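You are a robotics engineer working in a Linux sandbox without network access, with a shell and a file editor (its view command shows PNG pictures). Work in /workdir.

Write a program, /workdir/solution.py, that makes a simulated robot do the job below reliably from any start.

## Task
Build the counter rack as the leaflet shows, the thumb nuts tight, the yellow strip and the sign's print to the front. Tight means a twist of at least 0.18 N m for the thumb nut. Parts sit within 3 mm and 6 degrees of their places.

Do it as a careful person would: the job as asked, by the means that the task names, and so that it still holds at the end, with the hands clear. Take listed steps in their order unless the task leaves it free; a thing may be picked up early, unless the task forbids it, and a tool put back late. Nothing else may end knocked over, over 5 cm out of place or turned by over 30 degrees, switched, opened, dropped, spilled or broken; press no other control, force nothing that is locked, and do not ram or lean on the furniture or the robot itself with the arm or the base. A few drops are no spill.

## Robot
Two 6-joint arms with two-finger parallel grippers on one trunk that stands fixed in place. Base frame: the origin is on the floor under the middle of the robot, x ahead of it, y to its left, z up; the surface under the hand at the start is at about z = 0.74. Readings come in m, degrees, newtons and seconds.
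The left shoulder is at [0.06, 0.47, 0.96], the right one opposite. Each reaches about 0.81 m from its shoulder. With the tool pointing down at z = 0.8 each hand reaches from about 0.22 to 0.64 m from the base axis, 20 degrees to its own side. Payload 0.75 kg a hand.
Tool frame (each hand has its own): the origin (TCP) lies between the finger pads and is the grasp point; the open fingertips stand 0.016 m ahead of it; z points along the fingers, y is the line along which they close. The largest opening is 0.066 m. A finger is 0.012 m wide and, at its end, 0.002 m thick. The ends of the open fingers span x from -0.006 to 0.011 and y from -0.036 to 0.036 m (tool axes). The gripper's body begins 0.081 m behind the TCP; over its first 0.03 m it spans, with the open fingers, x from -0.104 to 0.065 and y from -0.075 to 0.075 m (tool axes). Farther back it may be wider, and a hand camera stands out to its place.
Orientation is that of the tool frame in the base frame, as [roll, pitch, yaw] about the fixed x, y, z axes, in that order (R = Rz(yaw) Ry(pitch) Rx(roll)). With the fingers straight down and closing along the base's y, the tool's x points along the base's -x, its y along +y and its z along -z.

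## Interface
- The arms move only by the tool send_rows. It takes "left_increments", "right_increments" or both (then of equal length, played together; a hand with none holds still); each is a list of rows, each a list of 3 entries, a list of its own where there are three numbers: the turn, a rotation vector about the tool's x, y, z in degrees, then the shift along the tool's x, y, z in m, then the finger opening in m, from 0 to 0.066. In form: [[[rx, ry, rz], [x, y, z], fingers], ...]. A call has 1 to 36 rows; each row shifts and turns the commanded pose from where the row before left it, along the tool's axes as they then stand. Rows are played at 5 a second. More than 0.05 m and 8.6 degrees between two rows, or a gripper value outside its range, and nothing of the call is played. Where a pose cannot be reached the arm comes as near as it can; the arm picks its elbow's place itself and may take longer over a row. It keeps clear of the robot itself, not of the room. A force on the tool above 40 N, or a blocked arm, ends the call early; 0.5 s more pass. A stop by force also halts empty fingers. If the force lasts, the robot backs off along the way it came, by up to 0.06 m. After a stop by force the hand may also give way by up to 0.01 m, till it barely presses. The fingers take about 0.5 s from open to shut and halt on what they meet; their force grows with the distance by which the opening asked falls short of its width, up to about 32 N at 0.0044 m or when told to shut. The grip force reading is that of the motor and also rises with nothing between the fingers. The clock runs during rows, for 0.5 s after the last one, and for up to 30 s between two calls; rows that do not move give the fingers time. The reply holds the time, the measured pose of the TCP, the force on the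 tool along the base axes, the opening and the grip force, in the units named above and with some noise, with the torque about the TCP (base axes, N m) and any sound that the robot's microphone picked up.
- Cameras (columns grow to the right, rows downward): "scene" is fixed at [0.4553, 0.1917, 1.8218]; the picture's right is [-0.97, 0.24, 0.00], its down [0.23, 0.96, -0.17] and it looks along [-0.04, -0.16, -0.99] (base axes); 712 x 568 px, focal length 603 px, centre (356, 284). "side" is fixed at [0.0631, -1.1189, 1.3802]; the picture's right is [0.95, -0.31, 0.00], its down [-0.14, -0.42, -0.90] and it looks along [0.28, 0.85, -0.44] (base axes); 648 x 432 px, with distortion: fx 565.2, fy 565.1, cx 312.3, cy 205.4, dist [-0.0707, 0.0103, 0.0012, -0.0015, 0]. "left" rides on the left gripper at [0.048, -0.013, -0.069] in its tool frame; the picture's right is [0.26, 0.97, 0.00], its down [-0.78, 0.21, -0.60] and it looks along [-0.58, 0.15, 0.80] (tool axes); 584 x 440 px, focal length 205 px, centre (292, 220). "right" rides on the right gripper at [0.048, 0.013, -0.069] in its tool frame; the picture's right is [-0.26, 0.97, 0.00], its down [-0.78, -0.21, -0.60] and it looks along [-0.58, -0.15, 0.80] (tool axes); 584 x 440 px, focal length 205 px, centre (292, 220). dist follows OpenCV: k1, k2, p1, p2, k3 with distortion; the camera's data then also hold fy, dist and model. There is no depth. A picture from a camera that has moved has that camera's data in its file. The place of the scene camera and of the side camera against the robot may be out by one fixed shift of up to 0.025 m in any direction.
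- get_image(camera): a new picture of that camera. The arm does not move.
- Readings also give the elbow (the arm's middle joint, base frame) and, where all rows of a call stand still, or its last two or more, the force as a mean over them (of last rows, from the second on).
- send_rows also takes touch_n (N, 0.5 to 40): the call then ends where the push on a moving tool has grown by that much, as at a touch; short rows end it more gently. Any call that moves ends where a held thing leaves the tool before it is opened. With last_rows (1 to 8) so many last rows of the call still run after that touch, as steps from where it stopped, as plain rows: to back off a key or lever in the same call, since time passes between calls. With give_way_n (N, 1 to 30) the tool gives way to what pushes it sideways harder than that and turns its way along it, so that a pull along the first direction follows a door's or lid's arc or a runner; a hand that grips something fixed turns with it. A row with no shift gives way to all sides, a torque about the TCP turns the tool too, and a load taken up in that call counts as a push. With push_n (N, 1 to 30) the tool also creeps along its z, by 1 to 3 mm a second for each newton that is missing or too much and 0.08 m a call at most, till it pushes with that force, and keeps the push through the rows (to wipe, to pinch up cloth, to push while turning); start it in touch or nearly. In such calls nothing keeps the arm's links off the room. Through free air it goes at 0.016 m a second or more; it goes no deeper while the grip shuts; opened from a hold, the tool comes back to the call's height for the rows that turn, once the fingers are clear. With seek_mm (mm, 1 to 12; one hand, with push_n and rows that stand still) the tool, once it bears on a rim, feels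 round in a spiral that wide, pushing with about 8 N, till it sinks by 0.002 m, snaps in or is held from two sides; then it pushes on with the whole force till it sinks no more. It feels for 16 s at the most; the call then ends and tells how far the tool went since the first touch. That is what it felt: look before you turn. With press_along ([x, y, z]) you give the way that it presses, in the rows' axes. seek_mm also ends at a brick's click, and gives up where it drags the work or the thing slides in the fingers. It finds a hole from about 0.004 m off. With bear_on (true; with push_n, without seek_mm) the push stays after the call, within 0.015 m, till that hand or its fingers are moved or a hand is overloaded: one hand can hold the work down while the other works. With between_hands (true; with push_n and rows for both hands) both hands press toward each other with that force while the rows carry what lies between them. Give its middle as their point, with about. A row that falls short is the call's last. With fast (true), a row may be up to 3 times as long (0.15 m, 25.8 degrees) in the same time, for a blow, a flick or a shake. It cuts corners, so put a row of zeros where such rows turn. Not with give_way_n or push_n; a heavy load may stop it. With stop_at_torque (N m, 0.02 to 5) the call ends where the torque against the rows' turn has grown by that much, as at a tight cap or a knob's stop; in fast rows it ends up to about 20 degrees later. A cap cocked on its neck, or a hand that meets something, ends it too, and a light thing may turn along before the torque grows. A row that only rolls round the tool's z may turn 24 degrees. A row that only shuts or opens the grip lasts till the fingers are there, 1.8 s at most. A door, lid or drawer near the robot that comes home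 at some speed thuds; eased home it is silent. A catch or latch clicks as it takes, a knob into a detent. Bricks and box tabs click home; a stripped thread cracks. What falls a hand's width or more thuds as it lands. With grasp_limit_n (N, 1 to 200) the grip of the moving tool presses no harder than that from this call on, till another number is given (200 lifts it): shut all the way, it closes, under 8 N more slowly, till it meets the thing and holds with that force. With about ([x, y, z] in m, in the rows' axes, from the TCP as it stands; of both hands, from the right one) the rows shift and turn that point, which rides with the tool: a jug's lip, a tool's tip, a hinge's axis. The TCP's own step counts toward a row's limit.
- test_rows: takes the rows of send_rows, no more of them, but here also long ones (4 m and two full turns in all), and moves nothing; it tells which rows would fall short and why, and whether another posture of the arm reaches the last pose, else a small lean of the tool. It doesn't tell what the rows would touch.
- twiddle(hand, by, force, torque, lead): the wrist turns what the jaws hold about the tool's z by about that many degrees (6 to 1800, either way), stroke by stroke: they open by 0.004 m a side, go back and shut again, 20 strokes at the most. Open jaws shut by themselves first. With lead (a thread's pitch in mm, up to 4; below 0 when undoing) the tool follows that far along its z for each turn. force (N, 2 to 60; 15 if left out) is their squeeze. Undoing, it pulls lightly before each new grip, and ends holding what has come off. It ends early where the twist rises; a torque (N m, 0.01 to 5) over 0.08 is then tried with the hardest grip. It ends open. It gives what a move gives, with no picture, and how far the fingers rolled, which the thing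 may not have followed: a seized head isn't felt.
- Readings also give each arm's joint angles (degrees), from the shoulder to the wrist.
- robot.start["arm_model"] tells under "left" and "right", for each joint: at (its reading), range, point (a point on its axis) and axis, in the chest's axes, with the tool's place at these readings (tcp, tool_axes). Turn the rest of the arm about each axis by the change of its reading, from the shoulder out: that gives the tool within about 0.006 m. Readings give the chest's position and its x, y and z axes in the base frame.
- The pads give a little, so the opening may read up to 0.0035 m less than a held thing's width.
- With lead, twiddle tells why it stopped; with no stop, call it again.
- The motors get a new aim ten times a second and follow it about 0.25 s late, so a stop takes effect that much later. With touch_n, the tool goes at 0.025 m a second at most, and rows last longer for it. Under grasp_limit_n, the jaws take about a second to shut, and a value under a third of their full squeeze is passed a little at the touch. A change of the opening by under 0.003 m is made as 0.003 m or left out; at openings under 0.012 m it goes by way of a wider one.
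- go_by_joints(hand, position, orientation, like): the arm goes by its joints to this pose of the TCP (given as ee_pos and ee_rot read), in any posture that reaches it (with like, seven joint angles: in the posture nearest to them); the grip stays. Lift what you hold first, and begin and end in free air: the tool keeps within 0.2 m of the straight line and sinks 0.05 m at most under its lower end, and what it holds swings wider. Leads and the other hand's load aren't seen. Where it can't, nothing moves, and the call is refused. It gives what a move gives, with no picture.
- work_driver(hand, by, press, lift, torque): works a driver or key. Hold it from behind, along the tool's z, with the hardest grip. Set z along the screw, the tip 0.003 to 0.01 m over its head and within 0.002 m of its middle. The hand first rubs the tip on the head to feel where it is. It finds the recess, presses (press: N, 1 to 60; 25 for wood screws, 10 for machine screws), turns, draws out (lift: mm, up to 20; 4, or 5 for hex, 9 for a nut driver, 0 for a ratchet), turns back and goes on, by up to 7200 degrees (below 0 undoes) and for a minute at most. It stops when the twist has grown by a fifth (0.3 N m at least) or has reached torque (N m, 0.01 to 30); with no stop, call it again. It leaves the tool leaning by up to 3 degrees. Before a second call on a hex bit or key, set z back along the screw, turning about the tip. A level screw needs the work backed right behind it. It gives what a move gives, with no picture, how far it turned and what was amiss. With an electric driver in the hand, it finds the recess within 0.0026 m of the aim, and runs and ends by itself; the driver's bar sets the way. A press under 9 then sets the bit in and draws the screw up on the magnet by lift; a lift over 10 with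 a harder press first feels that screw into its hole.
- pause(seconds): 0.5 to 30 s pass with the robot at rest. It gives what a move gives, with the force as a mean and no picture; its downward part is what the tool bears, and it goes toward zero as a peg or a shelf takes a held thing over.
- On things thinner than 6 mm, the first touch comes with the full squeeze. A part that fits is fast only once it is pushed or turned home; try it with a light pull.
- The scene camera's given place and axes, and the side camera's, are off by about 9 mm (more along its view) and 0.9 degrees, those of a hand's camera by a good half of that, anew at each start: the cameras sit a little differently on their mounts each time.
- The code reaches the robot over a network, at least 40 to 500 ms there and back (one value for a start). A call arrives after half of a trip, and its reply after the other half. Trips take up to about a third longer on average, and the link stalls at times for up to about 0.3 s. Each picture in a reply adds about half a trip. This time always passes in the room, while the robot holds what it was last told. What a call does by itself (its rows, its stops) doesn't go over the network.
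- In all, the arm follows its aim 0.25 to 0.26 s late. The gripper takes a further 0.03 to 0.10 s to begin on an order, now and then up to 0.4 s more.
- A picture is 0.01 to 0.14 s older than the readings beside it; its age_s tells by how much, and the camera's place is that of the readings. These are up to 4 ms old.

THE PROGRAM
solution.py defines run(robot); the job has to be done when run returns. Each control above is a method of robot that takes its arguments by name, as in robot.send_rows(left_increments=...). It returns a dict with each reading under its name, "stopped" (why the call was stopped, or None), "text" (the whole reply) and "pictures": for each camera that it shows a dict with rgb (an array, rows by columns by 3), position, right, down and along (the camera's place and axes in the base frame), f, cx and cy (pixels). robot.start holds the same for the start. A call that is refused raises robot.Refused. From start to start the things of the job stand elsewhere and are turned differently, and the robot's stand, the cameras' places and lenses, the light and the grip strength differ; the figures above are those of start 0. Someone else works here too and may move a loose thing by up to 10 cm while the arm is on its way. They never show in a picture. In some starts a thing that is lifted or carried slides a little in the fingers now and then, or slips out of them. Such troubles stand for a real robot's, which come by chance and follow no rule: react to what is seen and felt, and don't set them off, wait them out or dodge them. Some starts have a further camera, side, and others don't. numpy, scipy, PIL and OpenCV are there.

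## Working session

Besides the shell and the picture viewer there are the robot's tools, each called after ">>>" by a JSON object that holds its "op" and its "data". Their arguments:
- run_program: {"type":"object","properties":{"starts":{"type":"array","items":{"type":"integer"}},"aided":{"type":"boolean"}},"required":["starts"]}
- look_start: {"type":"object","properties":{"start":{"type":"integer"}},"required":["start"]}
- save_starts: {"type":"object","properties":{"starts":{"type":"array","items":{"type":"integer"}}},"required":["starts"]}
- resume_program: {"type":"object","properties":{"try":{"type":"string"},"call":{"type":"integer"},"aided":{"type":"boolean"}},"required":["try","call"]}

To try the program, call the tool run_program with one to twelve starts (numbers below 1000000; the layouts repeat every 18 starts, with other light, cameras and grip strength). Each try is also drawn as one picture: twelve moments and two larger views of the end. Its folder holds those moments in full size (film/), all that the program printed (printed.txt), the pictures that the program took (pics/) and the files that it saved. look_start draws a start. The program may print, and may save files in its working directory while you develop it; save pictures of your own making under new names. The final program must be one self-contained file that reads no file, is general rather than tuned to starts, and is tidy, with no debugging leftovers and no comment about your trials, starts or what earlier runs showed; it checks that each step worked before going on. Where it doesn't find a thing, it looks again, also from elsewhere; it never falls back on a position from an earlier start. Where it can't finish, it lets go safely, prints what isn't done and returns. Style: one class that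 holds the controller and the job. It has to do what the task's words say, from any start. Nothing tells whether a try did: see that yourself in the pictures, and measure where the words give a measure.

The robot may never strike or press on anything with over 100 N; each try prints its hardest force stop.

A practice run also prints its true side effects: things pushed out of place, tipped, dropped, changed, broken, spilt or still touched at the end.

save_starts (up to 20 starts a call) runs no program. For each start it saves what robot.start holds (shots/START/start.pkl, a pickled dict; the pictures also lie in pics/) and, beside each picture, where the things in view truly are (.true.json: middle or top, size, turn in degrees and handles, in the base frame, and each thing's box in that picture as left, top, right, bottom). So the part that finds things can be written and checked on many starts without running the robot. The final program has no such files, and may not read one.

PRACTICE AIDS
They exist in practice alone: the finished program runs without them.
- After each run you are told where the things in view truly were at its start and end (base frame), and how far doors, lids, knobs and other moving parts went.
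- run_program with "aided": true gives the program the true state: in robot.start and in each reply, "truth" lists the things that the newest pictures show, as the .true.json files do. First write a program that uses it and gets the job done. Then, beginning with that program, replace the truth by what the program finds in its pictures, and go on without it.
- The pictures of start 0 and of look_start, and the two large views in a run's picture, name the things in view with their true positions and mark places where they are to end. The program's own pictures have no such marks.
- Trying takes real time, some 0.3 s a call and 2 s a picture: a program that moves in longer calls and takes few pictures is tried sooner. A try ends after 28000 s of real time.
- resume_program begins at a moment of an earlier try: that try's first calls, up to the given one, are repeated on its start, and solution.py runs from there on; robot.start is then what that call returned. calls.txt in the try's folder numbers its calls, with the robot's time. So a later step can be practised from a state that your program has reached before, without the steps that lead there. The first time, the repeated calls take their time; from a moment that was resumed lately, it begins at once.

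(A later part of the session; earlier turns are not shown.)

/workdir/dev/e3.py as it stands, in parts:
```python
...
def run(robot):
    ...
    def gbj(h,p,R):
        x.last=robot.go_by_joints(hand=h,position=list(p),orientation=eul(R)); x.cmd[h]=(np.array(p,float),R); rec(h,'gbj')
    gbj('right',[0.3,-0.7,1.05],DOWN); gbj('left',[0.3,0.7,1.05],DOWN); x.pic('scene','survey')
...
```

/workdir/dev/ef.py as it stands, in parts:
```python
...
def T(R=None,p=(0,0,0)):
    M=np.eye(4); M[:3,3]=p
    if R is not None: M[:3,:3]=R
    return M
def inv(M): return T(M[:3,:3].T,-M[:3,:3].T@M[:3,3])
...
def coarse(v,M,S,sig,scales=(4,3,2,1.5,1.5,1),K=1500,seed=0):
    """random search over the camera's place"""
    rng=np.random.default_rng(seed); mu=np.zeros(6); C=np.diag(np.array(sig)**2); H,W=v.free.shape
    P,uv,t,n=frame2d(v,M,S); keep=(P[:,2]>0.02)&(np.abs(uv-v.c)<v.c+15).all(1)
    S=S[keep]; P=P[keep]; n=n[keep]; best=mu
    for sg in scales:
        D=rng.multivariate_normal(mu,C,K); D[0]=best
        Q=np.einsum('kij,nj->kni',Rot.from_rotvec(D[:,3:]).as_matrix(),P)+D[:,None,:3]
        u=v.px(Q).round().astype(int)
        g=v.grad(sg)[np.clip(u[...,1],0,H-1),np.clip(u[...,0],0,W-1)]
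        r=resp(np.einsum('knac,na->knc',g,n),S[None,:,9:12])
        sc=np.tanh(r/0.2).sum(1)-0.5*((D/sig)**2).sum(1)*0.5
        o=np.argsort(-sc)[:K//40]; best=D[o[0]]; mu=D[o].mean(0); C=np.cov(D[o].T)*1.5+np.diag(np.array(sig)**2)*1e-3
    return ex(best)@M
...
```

View /workdir/tmp/a.png

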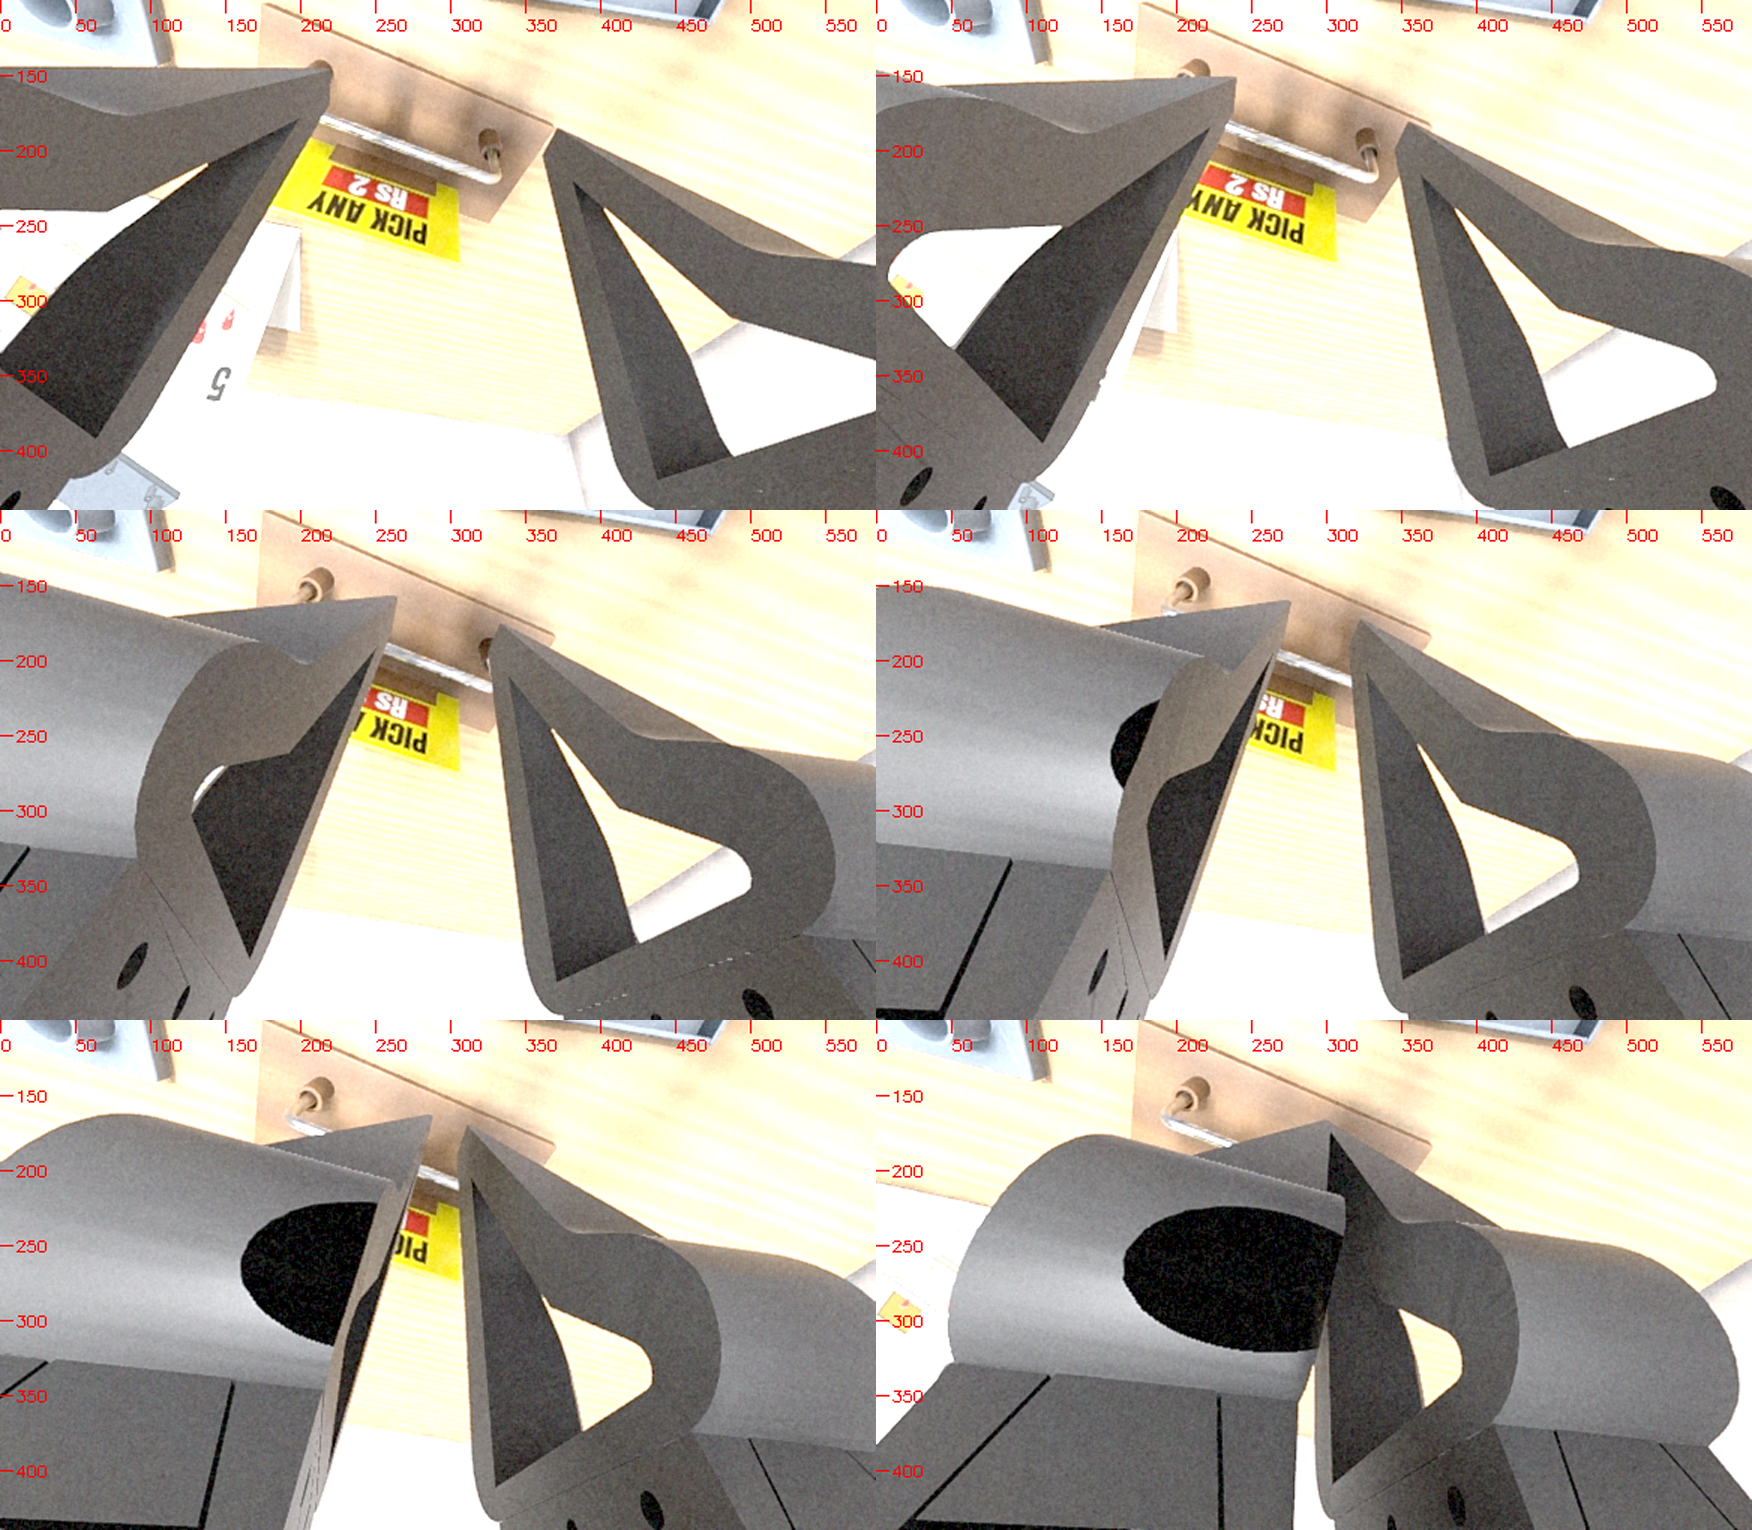

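```bash
mkdir -p /workdir/src && cd /workdir/src && cat > p0_head.py <<'E'
"""Builds the counter rack: guard, posts, top pan, thumb nuts and sign, in the leaflet's order.

Poses are 4x4 matrices, lengths metres and angles radians. A part's own frame has x along its
length, y towards its rear and z up, with the origin in the middle of its underside.
"""
from types import SimpleNamespace

import cv2
import numpy as np
from scipy.optimize import least_squares
from scipy.spatial.transform import Rotation

MM = 1e-3
DEG = np.pi / 180
UP = np.array([0.0, 0.0, 1.0])
TABLE = 0.74

# The arms.
HANDS = ("left", "right")
OTHER = {"left": "right", "right": "left"}
SIDE = {"left": 1, "right": -1}
SHOULDER = {hand: np.array([0.06, 0.47 * SIDE[hand], 0.96]) for hand in HANDS}
UPPER_ARM = np.array([0.05955, 0.0, 0.3])
FOREARM = 0.3
HAND_LENGTH = 0.1997
REACH = 0.592
JOINT_LOW = np.array([-170, -100, 13, -168, 10, -168]) * DEG
JOINT_HIGH = np.array([170, 68, 165, 168, 120, 168]) * DEG
STIFFNESS = np.array([43.0, 106.0, 140.0, 10.0, 37.0, 10.0])
OPEN = 0.066

# Colour contrasts, as weights on the logarithms of red, green and blue.
BRIGHT = np.array([1.0, 1.0, 1.0]) / 3
BLUE = np.array([-1.0, 0.0, 1.0])
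RED = np.array([1.0, -1.0, 0.0])
YELLOW = np.array([0.0, 1.0, -1.0])
ANY = np.zeros(3)

E
cat > p1_geom.py <<'E'

def pose(position=(0, 0, 0), rotation=None):
    matrix = np.eye(4)
    matrix[:3, 3] = position
    if rotation is not None:
        matrix[:3, :3] = rotation
    return matrix


def shift(x=0.0, y=0.0, z=0.0):
    return pose((x, y, z))


def turn(axis, angle):
    """Rotation about the x (0), y (1) or z (2) axis."""
    matrix = np.eye(4)
    i, j = (axis + 1) % 3, (axis + 2) % 3
    matrix[i, i] = matrix[j, j] = np.cos(angle)
    matrix[j, i], matrix[i, j] = np.sin(angle), -np.sin(angle)
    return matrix


def inverse(matrix):
    return pose(-matrix[:3, :3].T @ matrix[:3, 3], matrix[:3, :3].T)


def from_twist(twist):
    return pose(twist[:3], Rotation.from_rotvec(twist[3:]).as_matrix())


def to_twist(matrix):
    return np.r_[matrix[:3, 3], Rotation.from_matrix(matrix[:3, :3]).as_rotvec()]


def apply(matrix, points):
    return np.asarray(points, float) @ matrix[:3, :3].T + matrix[:3, 3]


def norm(vectors):
    return np.linalg.norm(vectors, axis=-1)


def unit(vectors):
    return vectors / (norm(vectors)[..., None] + 1e-12)


def wrap(angle, period=2 * np.pi):
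    return (angle + period / 2) % period - period / 2


def heading(vector):
    return np.arctan2(vector[1], vector[0])


def angle_between(a, b):
    return np.arccos(np.clip(unit(a) @ unit(b), -1, 1))


def level(matrix, height=None):
    """The upright pose with the same place and heading."""
    x, y, z = matrix[:3, 3]
    return shift(x, y, z if height is None else height) @ turn(2, heading(matrix[:3, 0]))


def blend(a, b, share):
    return a @ from_twist(share * to_twist(inverse(a) @ b))


def forward(hand, q):
    """Tool pose for six joint angles."""
    elbow = pose(SHOULDER[hand]) @ turn(2, q[0]) @ turn(1, q[1]) @ pose(UPPER_ARM)
    wrist = elbow @ turn(1, q[2] - np.pi / 2) @ shift(FOREARM)
    tool = turn(0, q[3]) @ turn(1, q[4]) @ turn(0, q[5]) @ turn(1, np.pi / 2)
    return wrist @ tool @ shift(z=HAND_LENGTH)


def to_wrist(hand, tool):
    """Vector from the shoulder to the wrist."""
    return tool[:3, 3] - HAND_LENGTH * tool[:3, 2] - SHOULDER[hand]


def backward(hand, tool):
    """Joint angles for a tool pose, with the elbow up and the wrist bent downwards."""
    wrist, upper = to_wrist(hand, tool), norm(UPPER_ARM)
    crank = np.arctan2(UPPER_ARM[0], UPPER_ARM[2])
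    bend = np.arccos(np.clip((wrist @ wrist - upper ** 2 - FOREARM ** 2) / (2 * upper * FOREARM), -1, 1))
    waist, elbow = heading(wrist), bend + crank
    shoulder = (np.arctan2(norm(wrist[:2]), wrist[2]) - crank
                - np.arctan2(FOREARM * np.sin(bend), upper + FOREARM * np.cos(bend)))
    rest = inverse(turn(2, waist) @ turn(1, shoulder + elbow - np.pi / 2)) @ tool @ turn(1, -np.pi / 2)
    return np.array([waist, shoulder, elbow, np.arctan2(rest[1, 0], -rest[2, 0]),
                     np.arccos(np.clip(rest[0, 0], -1, 1)), np.arctan2(rest[0, 1], rest[0, 2])])


def reachable(hand, tool, reach=REACH):
    q = backward(hand, tool)
    return norm(to_wrist(hand, tool)) <= reach and (q > JOINT_LOW).all() and (q < JOINT_HIGH).all()


def jacobian(hand, q, point):
    """Motion of a point that rides with the tool, and the tool's turning, per joint angle."""
    tool = forward(hand, q)
    columns = []
    for step in np.eye(6) * 1e-6:
        moved = forward(hand, q + step) @ inverse(tool)
        columns.append(np.r_[apply(moved, point) - point, to_twist(moved)[3:]] / 1e-6)
    return np.array(columns).T


def lag(q, way):
    """How far each joint's aim has to lead for the joint to move forwards (1) or backwards (-1)."""
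    lean = q[1] / DEG
    ahead = np.array([0.16, -0.007 * lean, 0.25, 0.22, 0.3, 0.18])
    behind = np.array([-0.19, -1.85 - 0.027 * lean, -0.85, -0.12, -0.38, -0.18])
    return ((ahead + behind) / 2 + way * (ahead - behind) / 2) * DEG


def pointing(hand, position, yaw, tilt=0.0):
    """Tool pose with the fingers down, its x at this heading, then tilted away from the shoulder."""
    outward = heading(np.asarray(position) - SHOULDER[hand])
    lean = turn(2, outward) @ turn(1, -tilt) @ turn(2, -outward)
    return pose(position) @ lean @ turn(2, yaw) @ turn(0, np.pi)

E
cat > p2_vision.py <<'E'

# An outline is an array of edge samples: point, direction along the edge, direction across it,
# and the contrast that rises in that direction (ANY where its sign isn't known).

def line(start, end, inward, contrast, spacing=4 * MM):
    start, end = np.array(start, float), np.array(end, float)
    count = max(3, int(norm(end - start) / spacing))
    points = start + (np.arange(count)[:, None] + 0.5) / count * (end - start)
    return np.hstack([points, np.tile(np.r_[unit(end - start), inward, contrast], (count, 1))])


def ring(centre, radius, contrast, count=24):
    angles = (np.arange(count) + 0.5) * 2 * np.pi / count
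    out = np.c_[np.cos(angles), np.sin(angles), np.zeros(count)]
    return np.hstack([centre + radius * out, np.cross(UP, out), -out, np.tile(contrast, (count, 1))])


def rectangle(centre, half_x, half_y, contrast, spacing=5 * MM):
    corners = centre + np.array([[-1, -1, 0], [1, -1, 0], [1, 1, 0], [-1, 1, 0]]) * [half_x, half_y, 0]
    return np.vstack([line(a, b, np.cross(UP, unit(b - a)), contrast, spacing)
                      for a, b in zip(corners, np.roll(corners, -1, 0))])


def rod(start, end, radius, eye, contrast, spacing=4 * MM):
    """The two sides of a round bar as seen from the eye."""
    start, end = np.array(start, float), np.array(end, float)
    axis = unit(end - start)
    towards = eye - start - (eye - start) @ axis * axis
    near = min(radius / norm(towards), 0.99)
    sides = []
    for sign in (1, -1):
        out = near * unit(towards) + sign * np.sqrt(1 - near ** 2) * np.cross(axis, unit(towards))
        sides.append(line(start + radius * out, end + radius * out, -out, contrast, spacing))
    return np.vstack(sides)


def facing(samples, eye):
    """Which samples lie on a side that is turned to the eye."""
    return ((eye - samples[:, :3]) * samples[:, 6:9]).sum(1) < 0


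def placed(matrix, samples):
    rotation = matrix[:3, :3].T
    return np.hstack([apply(matrix, samples[:, :3]), samples[:, 3:6] @ rotation,
                      samples[:, 6:9] @ rotation, samples[:, 9:]])


def box(centre, half):
    return SimpleNamespace(frame=pose(centre), half=np.array(half, float), round=False)


def drum(x, y, low, high, radius):
    return SimpleNamespace(frame=shift(x, y, (low + high) / 2),
                           half=np.array([radius, radius, (high - low) / 2]), round=True)


def moved(matrix, solids):
    return [SimpleNamespace(frame=matrix @ s.frame, half=s.half, round=s.round) for s in solids]


def hidden(points, eye, solids, margin=-0.4 * MM):
    """Which points lie behind one of the solids."""
    result = np.zeros(len(points), bool)
    for solid in solids:
        local, half = inverse(solid.frame), solid.half + margin
        start = apply(local, eye)
        ray = apply(local, points) - start + 1e-12
        first, last = (-half - start) / ray, (half - start) / ray
        enter, leave = np.minimum(first, last).max(1), np.maximum(first, last).min(1)
        if solid.round:
            square = (ray[:, :2] ** 2).sum(1)
            middle = -(ray[:, :2] @ start[:2]) / square
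            chord = middle ** 2 - (start[:2] @ start[:2] - half[0] ** 2) / square
            root = np.sqrt(np.maximum(chord, 0))
            enter, leave = np.maximum(enter, middle - root), np.minimum(leave, middle + root)
        result |= np.maximum(enter, 0) < np.minimum(leave, 1)
    return result


def camera_pose(picture):
    axes = np.array([picture["right"], picture["down"], picture["along"]]).T
    return pose(picture["position"], Rotation.from_matrix(axes).as_matrix())


def make_view(picture, camera):
    rgb = np.asarray(picture["rgb"])
    tone = np.log(cv2.GaussianBlur(rgb.astype(np.float32), (0, 0), 0.6) + 40)
    return SimpleNamespace(rgb=rgb, tone=tone, camera=camera, focal=picture["f"], slopes={},
                           centre=np.array([picture["cx"], picture["cy"]]) - 0.5,
                           free=np.ones(rgb.shape[:2], bool))


def project(view, points):
    local = apply(inverse(view.camera), points)
    return view.focal * local[..., :2] / np.maximum(local[..., 2:], 1e-3) + view.centre


def rays(view, pixels):
    pixels = np.asarray(pixels, float)
    local = np.concatenate([(pixels - view.centre) / view.focal, np.ones(pixels.shape[:-1] + (1,))], -1)
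    return unit(local @ view.camera[:3, :3].T)


def on_plane(view, pixels, height):
    ray, eye = rays(view, pixels), view.camera[:3, 3]
    return eye + ray * ((height - eye[2]) / np.minimum(ray[..., 2:], -1e-3))


def sample(image, pixels):
    pixels = np.asarray(pixels, np.float32)
    return cv2.remap(image, pixels[..., 0], pixels[..., 1], cv2.INTER_LINEAR, borderMode=cv2.BORDER_REPLICATE)


def in_sight(view, pixels):
    height, width = view.free.shape
    u, v = np.clip(np.round(pixels), -1, 9999).astype(int).T
    inside = (u > 2) & (u < width - 3) & (v > 2) & (v < height - 3)
    return inside & view.free[np.clip(v, 0, height - 1), np.clip(u, 0, width - 1)]


def edges_in(view, outline, place, solids=()):
    """The outline's unhidden samples, with their pixels and their normals in the picture."""
    eye = view.camera[:3, 3]
    samples = placed(place, outline(apply(inverse(place), eye)))
    samples = samples[~hidden(samples[:, :3], eye, solids, MM)]
    points = samples[:, :3]
    pixels = project(view, points)
    along = unit(project(view, points + 1e-4 * samples[:, 3:6]) - pixels)
    normals = along[:, ::-1] * [1, -1]
    inward = project(view, points + 1e-4 * samples[:, 6:9]) - pixels
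    normals *= np.where((inward * normals).sum(1) < 0, -1, 1)[:, None]
    return samples, pixels, normals


def response(change, contrast):
    return np.where(contrast.any(-1), (change * contrast).sum(-1), norm(change) / np.sqrt(3))


def find_edges(view, pixels, normals, contrasts, width):
    """Looks along each normal for the best edge of the right kind; gives offsets and strengths."""
    steps = np.arange(-np.ceil(width) - 1, np.ceil(width) + 1.01, 0.5)
    across = pixels[:, None] + steps[:, None] * normals[:, None]
    along = normals[:, None, ::-1] * [1, -1]
    profile = sum(sample(view.tone, across + k * along) for k in (-1, 0, 1)) / 3
    strength = response(profile[:, 2:] - profile[:, :-2], contrasts[:, None])
    before, peak, after = strength[:, :-2], strength[:, 1:-1], strength[:, 2:]
    score = peak * ((peak >= before) & (peak > after)) * np.exp(-0.75 * (steps[2:-2] / width) ** 2)
    best = np.arange(len(pixels)), score.argmax(1)
    curve = np.minimum(before[best] - 2 * peak[best] + after[best], -1e-9)
    offsets = steps[2:-2][best[1]] + np.clip(0.25 * (before[best] - after[best]) / curve, -0.5, 0.5)
    return offsets, np.where(score[best] > 0, peak[best], 0)


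def spread(place, frame, shifts, turns):
    """Uncertainty of a pose (mm and degrees, in the axes of a frame) as twists in the pose's own frame."""
    relative = inverse(place) @ frame
    rotation, offset = relative[:3, :3], relative[:3, 3]
    adjoint = np.block([[rotation, np.cross(offset, rotation.T).T], [np.zeros((3, 3)), rotation]])
    return adjoint * np.r_[np.broadcast_to(shifts, 3) * MM, np.broadcast_to(turns, 3) * DEG]


def slope(view, scale):
    if scale not in view.slopes:
        smooth = cv2.GaussianBlur(view.tone, (0, 0), scale)
        change = np.stack([cv2.Sobel(smooth, -1, 1, 0), cv2.Sobel(smooth, -1, 0, 1)], 2) * (0.3 * scale)
        change[~view.free] = change[[0, -1]] = change[:, [0, -1]] = 0
        view.slopes[scale] = change
    return view.slopes[scale]


def seek(views, outline, place, basis, solids=(), scales=(4, 3, 2, 1.5, 1), tries=1000):
    """Coarse alignment of an outline: a random search that narrows in on the strongest edges."""
    rng = np.random.default_rng(0)
    size = basis.shape[1]
    best, middle, cover = np.zeros(size), np.zeros(size), np.eye(size)
    for scale in scales:
        draws = rng.multivariate_normal(middle, cover, tries)
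        draws[0] = best
        twists = draws @ basis.T
        rotations = Rotation.from_rotvec(twists[:, 3:]).as_matrix().transpose(0, 2, 1)
        score = -0.25 * (draws ** 2).sum(1)
        guess = place @ from_twist(twists[0])
        for view in views:
            samples, pixels, normals = edges_in(view, outline, guess, solids)
            near = np.flatnonzero((np.abs(pixels - view.centre) < view.centre + 20).all(1))
            near = near[::1 + len(near) // 300]
            points = apply(inverse(guess), samples[near, :3]) @ rotations + twists[:, None, :3]
            cells = np.clip(project(view, apply(place, points)) + 0.5, 0, np.array(view.free.shape[::-1]) - 1)
            change = slope(view, scale)[cells[..., 1].astype(int), cells[..., 0].astype(int)]
            across = np.einsum("knac,na->knc", change, normals[near])
            score += np.tanh(response(across, samples[near, 9:]) / 0.2).sum(1)
        elite = draws[np.argsort(-score)[:tries // 40]]
        best, middle, cover = elite[0], elite.mean(0), 1.5 * np.cov(elite.T) + 1e-3 * np.eye(size)
    return best


def fit(views, outline, place, basis, solids=(), start=None, widths=(4, 3, 2, 2, 1.5, 1.5)):
    """Fine alignment of an outline with the edges in the views.

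    Gives the pose, how many samples found their edge and what share of the visible ones that is,
    and what the edges tell about a twist of the pose (an information matrix).
    """
    state = np.zeros(basis.shape[1]) if start is None else start.copy()
    for width in widths:
        current = place @ from_twist(basis @ state)
        information, pull, count, visible = np.zeros((6, 6)), np.zeros(6), 0, 0
        for view in views:
            samples, pixels, normals = edges_in(view, outline, current, solids)
            seen = in_sight(view, pixels)
            if not seen.any():
                continue
            samples, pixels, normals = samples[seen], pixels[seen], normals[seen]
            offsets, strength = find_edges(view, pixels, normals, samples[:, 9:], width)
            local = apply(inverse(current), samples[:, :3])
            rates = np.array([((project(view, apply(current @ from_twist(step), local)) - pixels) * normals).sum(1)
                              for step in np.eye(6) * 1e-6]).T / 1e-6
            noise = max(0.35, width / 4)
            weight = np.clip(strength / 0.06, 0, 1) ** 2 / (noise * (1 + (offsets / noise) ** 2)) ** 2
            information += rates.T @ (rates * weight[:, None])
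            pull += rates.T @ (weight * offsets)
            count += int(((np.abs(offsets) < 0.8) & (strength > 0.025)).sum())
            visible += len(samples)
        state += np.linalg.solve(basis.T @ information @ basis + np.eye(len(state)), basis.T @ pull - state)
    return SimpleNamespace(place=place @ from_twist(basis @ state), count=count, share=count / max(visible, 1),
                           information=information, strain=norm(state))


def locate(views, outline, place, basis, solids=()):
    """The better of a fit from the expected pose and one from a coarse search round it."""
    starts = None, seek(views, outline, place, basis, solids)
    return max((fit(views, outline, place, basis, solids, start) for start in starts), key=lambda f: f.count)

E
cat > lib.py <<'E'
import glob,pickle,json,time,sys
for _f in sorted(glob.glob('/workdir/src/p[0-4]_*.py')): exec(open(_f).read())
np.set_printoptions(precision=4, suppress=True, linewidth=170)
def read_pose(r,h): return pose(r[h+'_ee_pos'],Rotation.from_euler('xyz',r[h+'_ee_rot'],degrees=True).as_matrix())
def tw(M): t=to_twist(M); return np.r_[t[:3]*1e3,t[3:]/DEG].round(2)
def draw(view,items,sc=2,box=None,gamma=1,solids=()):
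    im=(255*(view.rgb[...,::-1]/255.)**gamma).astype(np.uint8)
    im=cv2.resize(im,None,fx=sc,fy=sc,interpolation=cv2.INTER_CUBIC)
    for k,(outline,place) in enumerate(items):
        s,px,n=edges_in(view,outline,place,solids); ok=in_sight(view,px)
        col=[(0,255,0),(255,0,255),(0,255,255),(255,255,0)][k%4]
        for u in px[ok]: cv2.circle(im,tuple((((u+.5)*sc-.5)*16).round().astype(int)),14,col,-1,cv2.LINE_AA,4)
    if box is not None: im=im[max(0,int(box[1]*sc)):int(box[3]*sc),max(0,int(box[0]*sc)):int(box[2]*sc)]
    return im
def sheet(ims,cols,out='/workdir/tmp/a.png'):
    h=max(i.shape[0] for i in ims); w=max(i.shape[1] for i in ims)
    ims=[cv2.copyMakeBorder(i,0,h-i.shape[0],0,w-i.shape[1],0) for i in ims]
    while len(ims)%cols: ims.append(np.zeros_like(ims[0]))
    cv2.imwrite(out,np.vstack([np.hstack(ims[i:i+cols]) for i in range(0,len(ims),cols)]))
def shape_fit(obs,make,par,free,widths=(4,3,3,2,2,1.5,1.5,1.5),prior=0.004):
    """obs: list of dict(view,key,extra); poses: shared by key -> (place,basis). make(par,extra)->outline"""
    obs,poses=obs; par=dict(par); keys=list(poses); st={k:np.zeros(poses[k][1].shape[1]) for k in keys}
    off={};n=len(free)
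    for k in keys: off[k]=n; n+=len(st[k])
    p0=dict(par)
    for w in widths:
        H=np.eye(n); g=np.zeros(n); H[:len(free),:len(free)]/=prior**2; g[:len(free)]=[(p0[f]-par[f])/prior**2 for f in free]
        for k in keys: g[off[k]:off[k]+len(st[k])]=-st[k]
        stats=[]
        for o in obs:
            v=o['view']; place,B=poses[o['key']]; cur=place@from_twist(B@st[o['key']]); eye=apply(inverse(cur),v.camera[:3,3])
            S,vis=make(par,o.get('extra'),eye)
            s,px,nn=edges_in(v,lambda e:S,cur); ok=in_sight(v,px)&vis
            if not ok.any(): stats.append((0,0)); continue
            d,stg=find_edges(v,px[ok],nn[ok],s[ok,9:],w); J=[]
            f=lambda M,S_:((project(v,apply(M,S_[ok,:3]))-px[ok])*nn[ok]).sum(1)
            for fr in free:
                p2=dict(par); p2[fr]+=1e-6; J.append(f(cur,make(p2,o.get('extra'),eye)[0])/1e-6)
            for c in B.T: J.append(f(cur@from_twist(c*1e-4),S)/1e-4)
            J=np.array(J).T; ns=max(.35,w/4); W=np.clip(stg/.06,0,1)**2/(ns*(1+(d/ns)**2))**2
            ix=np.r_[np.arange(len(free)),off[o['key']]+np.arange(B.shape[1])].astype(int)
            H[np.ix_(ix,ix)]+=J.T@(J*W[:,None]); g[ix]+=J.T@(W*d); stats.append((int(ok.sum()),int(((abs(d)<.8)&(stg>.025)).sum())))
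        x=np.linalg.solve(H,g)
        for i,fr in enumerate(free): par[fr]+=x[i]
        for k in keys: st[k]+=x[off[k]:off[k]+len(st[k])]
    sd=np.sqrt(np.diag(np.linalg.inv(H)))
    print(' '.join('%s=%.2f(%.2f)'%(f,par[f]*1e3,sd[i]*1e3) for i,f in enumerate(free)))
    return par,{k:poses[k][0]@from_twist(poses[k][1]@st[k]) for k in keys},stats
E
cat > f1.py <<'E'
exec(open('lib.py').read())
def make(p,op,eye):
    S=[]
    for s in(1,-1):
        y=op/2
        n=(0.016+0.03)/24
        S.append(line((p['ax0'],s*(y+p['ay0']),.012),(p['ax1'],s*(y+p['ay1']),-.035),(-1,0,0),-BRIGHT,0.002001))
        S.append(line((p['bx0'],s*(y+p['by0']),.008),(p['bx1'],s*(y+p['by1']),-.04),(0,s,0),-BRIGHT,0.002001))
    S=[x[np.linspace(0,len(x)-1,20).astype(int)] for x in S]
    S=np.vstack(S); return S,np.ones(len(S),bool)
par=dict(ax0=.0083,ay0=.0005,ax1=.0223,ay1=.002,bx0=-.004,by0=.0008,bx1=-.018,by1=.0056)
obs=[];poses={}
cal={}
for run in('004_start0','005_start0','005_start18','006_start4','006_start7','006_start14'):
    L=pickle.load(open(f'../runs/{run}/log.pkl','rb'))
    for h in HANDS:
        R=[l for l in L if l['cam']==h]
        Ms=[inverse(read_pose(l['read'],h))@camera_pose(l['pic']) for l in R]
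        M=from_twist(np.median([to_twist(m) for m in Ms],0))
        if run[:3]=='004': print(h,tw(M))
        key=run[3:]+h
        R=[l for i,l in enumerate(R) if i<3 or l['read'][h+'_opening']<0.06 and l['read'][h+'_opening']>0.015]
        if key not in poses:
            vs=[make_view(l['pic'],M) for l in R[:2]]
            B=spread(np.eye(4),M,4,.5)
            x=seek(vs,lambda e:make(par,.066,e)[0],np.eye(4),B,scales=(8,5,3,2,1.5))
            P=from_twist(B@x); poses[key]=(P,B); cal[key]=M
        for l in R: obs.append(dict(view=make_view(l['pic'],cal[key]),key=key,extra=l['read'][h+'_opening']))
par,P,st=shape_fit((obs,poses),make,par,list(par),widths=(8,6,4,3,3,2,2,1.5,1.5,1.5),prior=.002)
print(st)
for k in P: print(k,tw(inverse(cal[k])@inverse(P[k])@cal[k]))
I=[0,4,5,len(obs)-1,len(obs)-3,14]
sheet([draw(obs[i]['view'],[(lambda e:make(par,obs[i]['extra'],e)[0],P[obs[i]['key']])],1,gamma=.7) for i in I],3)
E
python3 f1.py; cd ../dev; python3 a3.py | grep -v "tcp err"
```

```text
left [ 47.39 -12.82 -69.72 -31.05 -24.11  72.34]
right [ 48.    12.88 -68.97 -25.61 -33.5  100.7 ]
ax0=8.26(0.85) ay0=-2.28(0.53) ax1=17.29(0.83) ay1=18.85(0.54) bx0=-0.12(0.87) by0=-0.14(0.12) bx1=-17.92(0.86) by1=4.72(0.12)
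[(80, 71), (80, 73), (80, 72), (80, 70), (80, 50), (80, 48), (80, 74), (80, 73), (80, 72), (80, 71), (80, 72), (80, 75), (80, 73), (80, 73), (80, 51), (80, 72), (80, 75), (80, 73), (80, 69), (80, 69), (80, 60), (80, 72), (80, 74), (80, 73), (80, 68), (80, 73), (80, 70), (80, 66), (80, 64), (80, 61), (80, 74), (80, 74), (80, 74), (80, 60), (80, 58), (80, 48), (80, 35), (80, 20), (80, 20), (80, 73), (80, 74), (80, 73), (80, 71), (80, 74), (80, 74), (80, 68), (80, 62), (80, 59)]
_start0left [-0.97  9.85 -1.2   0.38  0.05  0.08]
_start0right [-4.27 -1.48 -4.42  0.49  1.3  -1.12]
_start18left [ 2.67  6.99 -5.59  0.55  0.19 -0.02]
_start18right [-6.81  4.98 -8.89  0.72  0.76 -0.56]
_start4left [ -2.94   7.34 -10.41   0.16  -0.67   0.16]
_start4right [-6.93 10.18 -7.86  0.06  0.12  0.16]
_start7left [ 9.34 -0.59 -3.11  0.55 -1.5   1.66]
_start7right [-5.68  2.38 -4.9   0.63  0.3  -1.04]
_start14left [ 6.15  6.02 -5.33  0.15 -1.15  0.45]
_start14right [-1.98  7.13 -8.13  0.46 -0.52 -0.46]
005_start0 left mount [ 0.0475 -0.0128 -0.0698 -0.5426 -0.4196  1.2627] [0.2515 0.3639 0.1368 1.4454 1.4579 0.5658]
  dq deg [-0.92 -0.19  0.3   2.    0.26 -1.53] cam mm [-1.   4.8  6.4] deg [ 0.14 -0.13 -0.02]
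  rms mm [0.4  0.29 0.24] deg [0.08 0.08 0.05]
005_start0 right mount [ 0.0479  0.0128 -0.0689 -0.4476 -0.5841  1.7576] [0.1744 0.2225 0.2373 1.4574 0.954  0.5221]
  dq deg [-0.38 -1.08  1.16  2.14 -1.18  0.11] cam mm [ 0.5 -7.3 -2.5] deg [ 0.01 -0.04 -0.03]
  rms mm [0.44 0.75 0.32] deg [0.07 0.09 0.05]
005_start18 left mount [ 0.0476 -0.0129 -0.0698 -0.5435 -0.4189  1.2632] [0.1849 0.2548 0.1493 0.7482 0.5425 0.8122]
  dq deg [-0.94 -0.23  0.4   1.99  0.19 -1.55] cam mm [3.  1.9 1.9] deg [ 0.36 -0.14 -0.07]
  rms mm [0.54 0.26 0.35] deg [0.08 0.1  0.03]
005_start18 right mount [ 0.0478  0.0129 -0.069  -0.4485 -0.5825  1.7578] [0.1647 0.1637 0.1607 0.9681 0.6059 0.4982]
  dq deg [-0.35 -0.96  1.04  2.12 -1.08  0.59] cam mm [-3.   0.5 -8.7] deg [ 0.19 -0.06  0.02]
  rms mm [0.57 0.89 0.44] deg [0.12 0.11 0.06]
```

View /workdir/tmp/a.png

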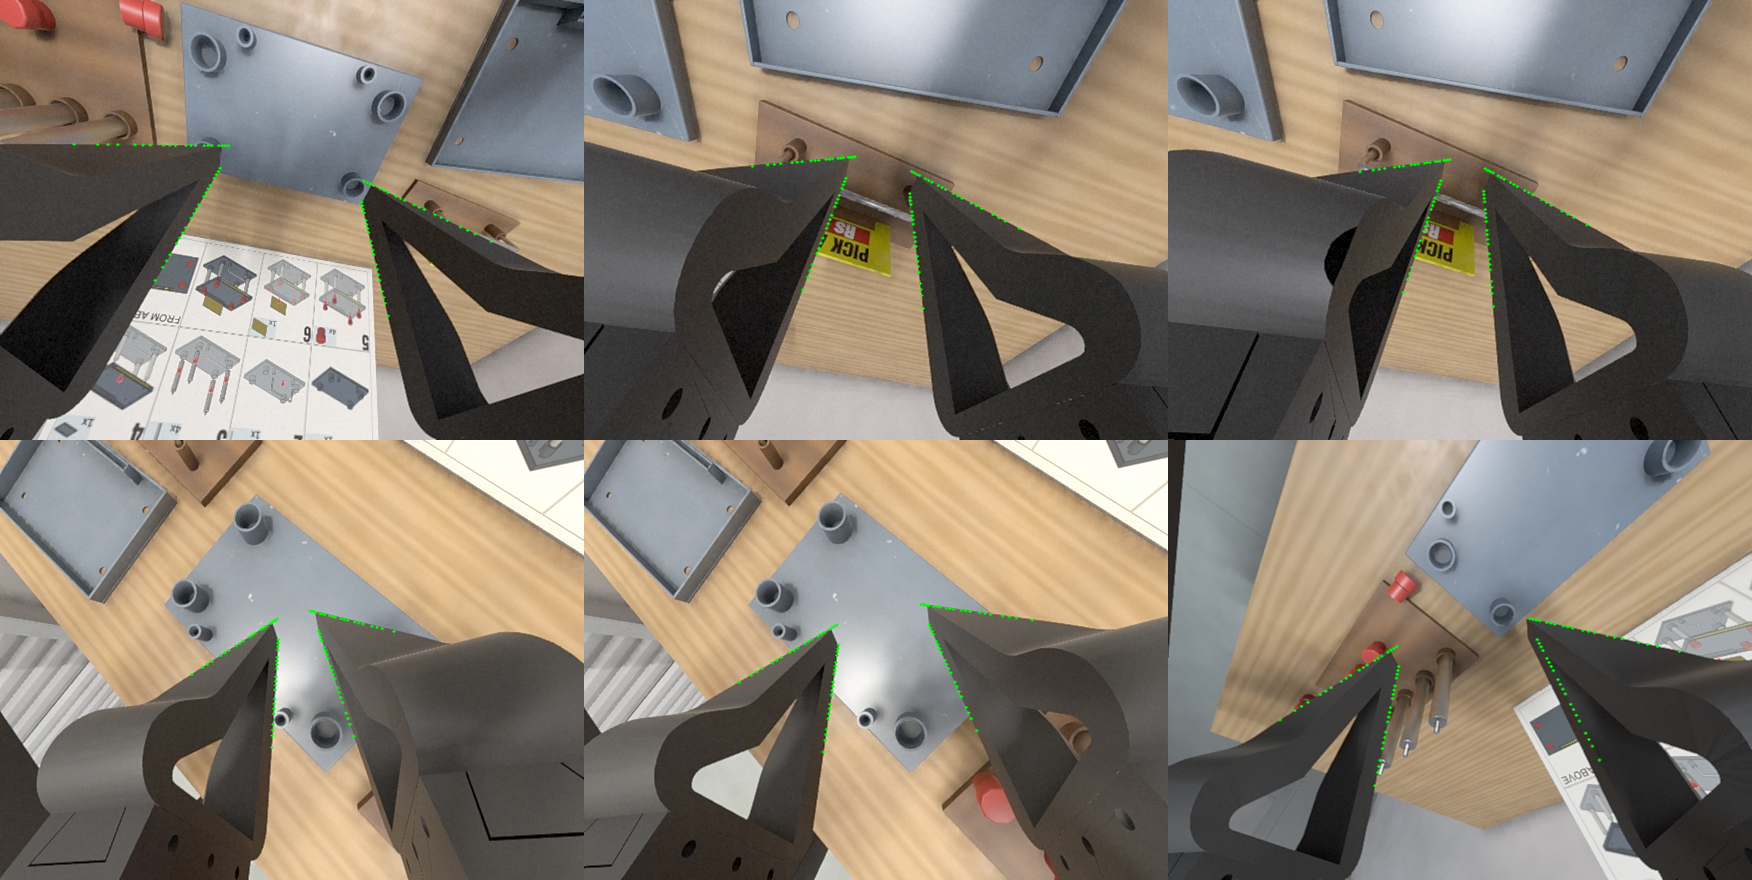

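```bash
cd /workdir/src; cat > f1.py <<'E'
exec(open('lib.py').read())
def make(p,op,eye):
    S=[]
    for s in(1,-1):
        y=op/2
        S.append(line((p['ax0'],s*(y+p['ay0']),.013),(p['ax1'],s*(y+p['ay1']),-.035),(-1,0,0),-BRIGHT,0.0002)[::1])
        S.append(line((p['bx0'],s*(y+p['by0']),.012),(p['bx1'],s*(y+p['by1']),-.045),(0,s,0),-BRIGHT,0.0002))
    S=[x[np.linspace(0,len(x)-1,20).astype(int)] for x in S]
    for x,(a,b) in zip(S,[('a',1),('b',1),('a',-1),('b',-1)]):
        z0,z1=(.013,-.035) if a=='a' else (.012,-.045); t=np.linspace(0,1,20)[:,None]
        x[:,:3]=(1-t)*[p[a+'x0'],b*(op/2+p[a+'y0']),z0]+t*[p[a+'x1'],b*(op/2+p[a+'y1']),z1]
    S=np.vstack(S); return S,np.ones(len(S),bool)
par=dict(ax0=.008,ay0=.002,ax1=.017,ay1=.02,bx0=-.0027,by0=.0003,bx1=-.0192,by1=.006)
known={'_start0left':[-1,4.8,6.4,.14,-.13,-.02],'_start0right':[.5,-7.3,-2.5,.01,-.04,-.03],'_start18left':[3,1.9,1.9,.36,-.14,-.07],'_start18right':[-3,.5,-8.7,.19,-.06,.02]}
obs=[];poses={};cal={}
def add(run,sig):
    L=pickle.load(open(f'../runs/{run}/log.pkl','rb'))
    for h in HANDS:
        R=[l for l in L if l['cam']==h]
        Ms=[inverse(read_pose(l['read'],h))@camera_pose(l['pic']) for l in R]
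        M=from_twist(np.median([to_twist(m) for m in Ms],0))
        key=run[3:]+h
        R=[l for i,l in enumerate(R) if i<3 or l['read'][h+'_opening']<0.06 and l['read'][h+'_opening']>0.015]
        if key not in poses:
            cal[key]=M
            if key in known:
                k=np.array(known[key]); Mt=M@from_twist(np.r_[k[:3]*MM,k[3:]*DEG]); P=M@inverse(Mt); poses[key]=(P,spread(P,M,sig,.15))
            else:
                vs=[make_view(l['pic'],M) for l in R[:2]]; B=spread(np.eye(4),M,5,.3)
                x=seek(vs,lambda e:make(par,.066,e)[0],np.eye(4),B,scales=(10,7,5,3,2,1.5)); poses[key]=(from_twist(B@x),B)
        for l in R: obs.append(dict(view=make_view(l['pic'],cal[key]),key=key,extra=l['read'][h+'_opening']))
for run in('005_start0','004_start0','005_start18'): add(run,.7)
par,P,st=shape_fit((obs,poses),make,par,list(par),widths=(10,8,6,4,3,3,2,2,1.5,1.5,1.5),prior=.004)
for k in P: print(k,tw(inverse(cal[k])@inverse(P[k])@cal[k]))
print(st)
for run in('006_start4','006_start7','006_start14'): add(run,.7)
par,P,st=shape_fit((obs,poses),make,par,list(par),widths=(4,3,3,2,2,1.5,1.5,1.5),prior=.002)
print(st)
for k in P: print(k,tw(inverse(cal[k])@inverse(P[k])@cal[k]))
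I=[0,4,10,len(obs)-1,len(obs)-3,22]
sheet([draw(obs[i]['view'],[(lambda e:make(par,obs[i]['extra'],e)[0],P[obs[i]['key']])],1,gamma=.7) for i in I],3)
E
python3 f1.py
```

```text
ax0=8.79(0.38) ay0=3.65(0.25) ax1=18.54(0.36) ay1=24.25(0.23) bx0=-2.66(0.42) by0=0.39(0.10) bx1=-22.98(0.38) by1=5.99(0.07)
_start0left [-0.75  4.28  6.46 -0.   -0.2   0.08]
_start0right [ 0.67 -6.31 -2.98  0.09 -0.23 -0.02]
_start18left [ 3.11  1.33  2.17  0.28 -0.12 -0.  ]
_start18right [-2.77  0.63 -8.68  0.26 -0.31  0.34]
[(78, 72), (78, 78), (78, 77), (80, 78), (80, 78), (80, 73), (78, 75), (78, 76), (78, 76), (80, 74), (80, 68), (80, 75), (80, 80), (80, 80), (80, 79), (79, 77), (79, 79), (79, 78), (80, 71), (80, 76), (80, 75)]
ax0=8.76(0.35) ay0=3.74(0.19) ax1=18.39(0.34) ay1=24.74(0.19) bx0=-2.59(0.37) by0=0.40(0.06) bx1=-23.26(0.35) by1=6.13(0.05)
[(78, 72), (78, 78), (78, 78), (80, 78), (80, 79), (80, 73), (78, 75), (78, 76), (78, 75), (80, 74), (80, 68), (80, 72), (80, 80), (80, 80), (80, 79), (79, 76), (79, 79), (79, 78), (80, 71), (80, 76), (80, 75), (80, 76), (80, 79), (80, 78), (78, 74), (78, 78), (78, 76), (80, 63), (80, 70), (80, 72), (80, 78), (80, 79), (80, 79), (80, 76), (80, 79), (80, 73), (80, 70), (80, 76), (80, 71), (80, 74), (80, 78), (80, 80), (79, 73), (79, 78), (79, 79), (80, 78), (80, 80), (80, 78)]
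_start0left [-0.8   4.37  6.37  0.03 -0.16  0.11]
_start0right [ 0.72 -6.38 -2.99  0.05 -0.25 -0.04]
_start18left [ 3.07  1.36  2.1   0.29 -0.09  0.01]
_start18right [-2.75  0.6  -8.75  0.23 -0.32  0.32]
_start4left [-6.13  3.22 -9.06 -0.2  -0.1  -0.41]
_start4right [-6.96  4.37 -0.11 -0.32  0.21  0.17]
_start7left [ 3.68 -5.39 -3.33  0.04  0.44  0.39]
_start7right [-2.09 -2.55 -2.59  0.18 -0.78 -0.24]
_start14left [ 2.03  2.14 -5.78 -0.21 -0.07 -0.38]
_start14right [-2.35  1.43 -0.39  0.19 -0.25 -0.46]
```

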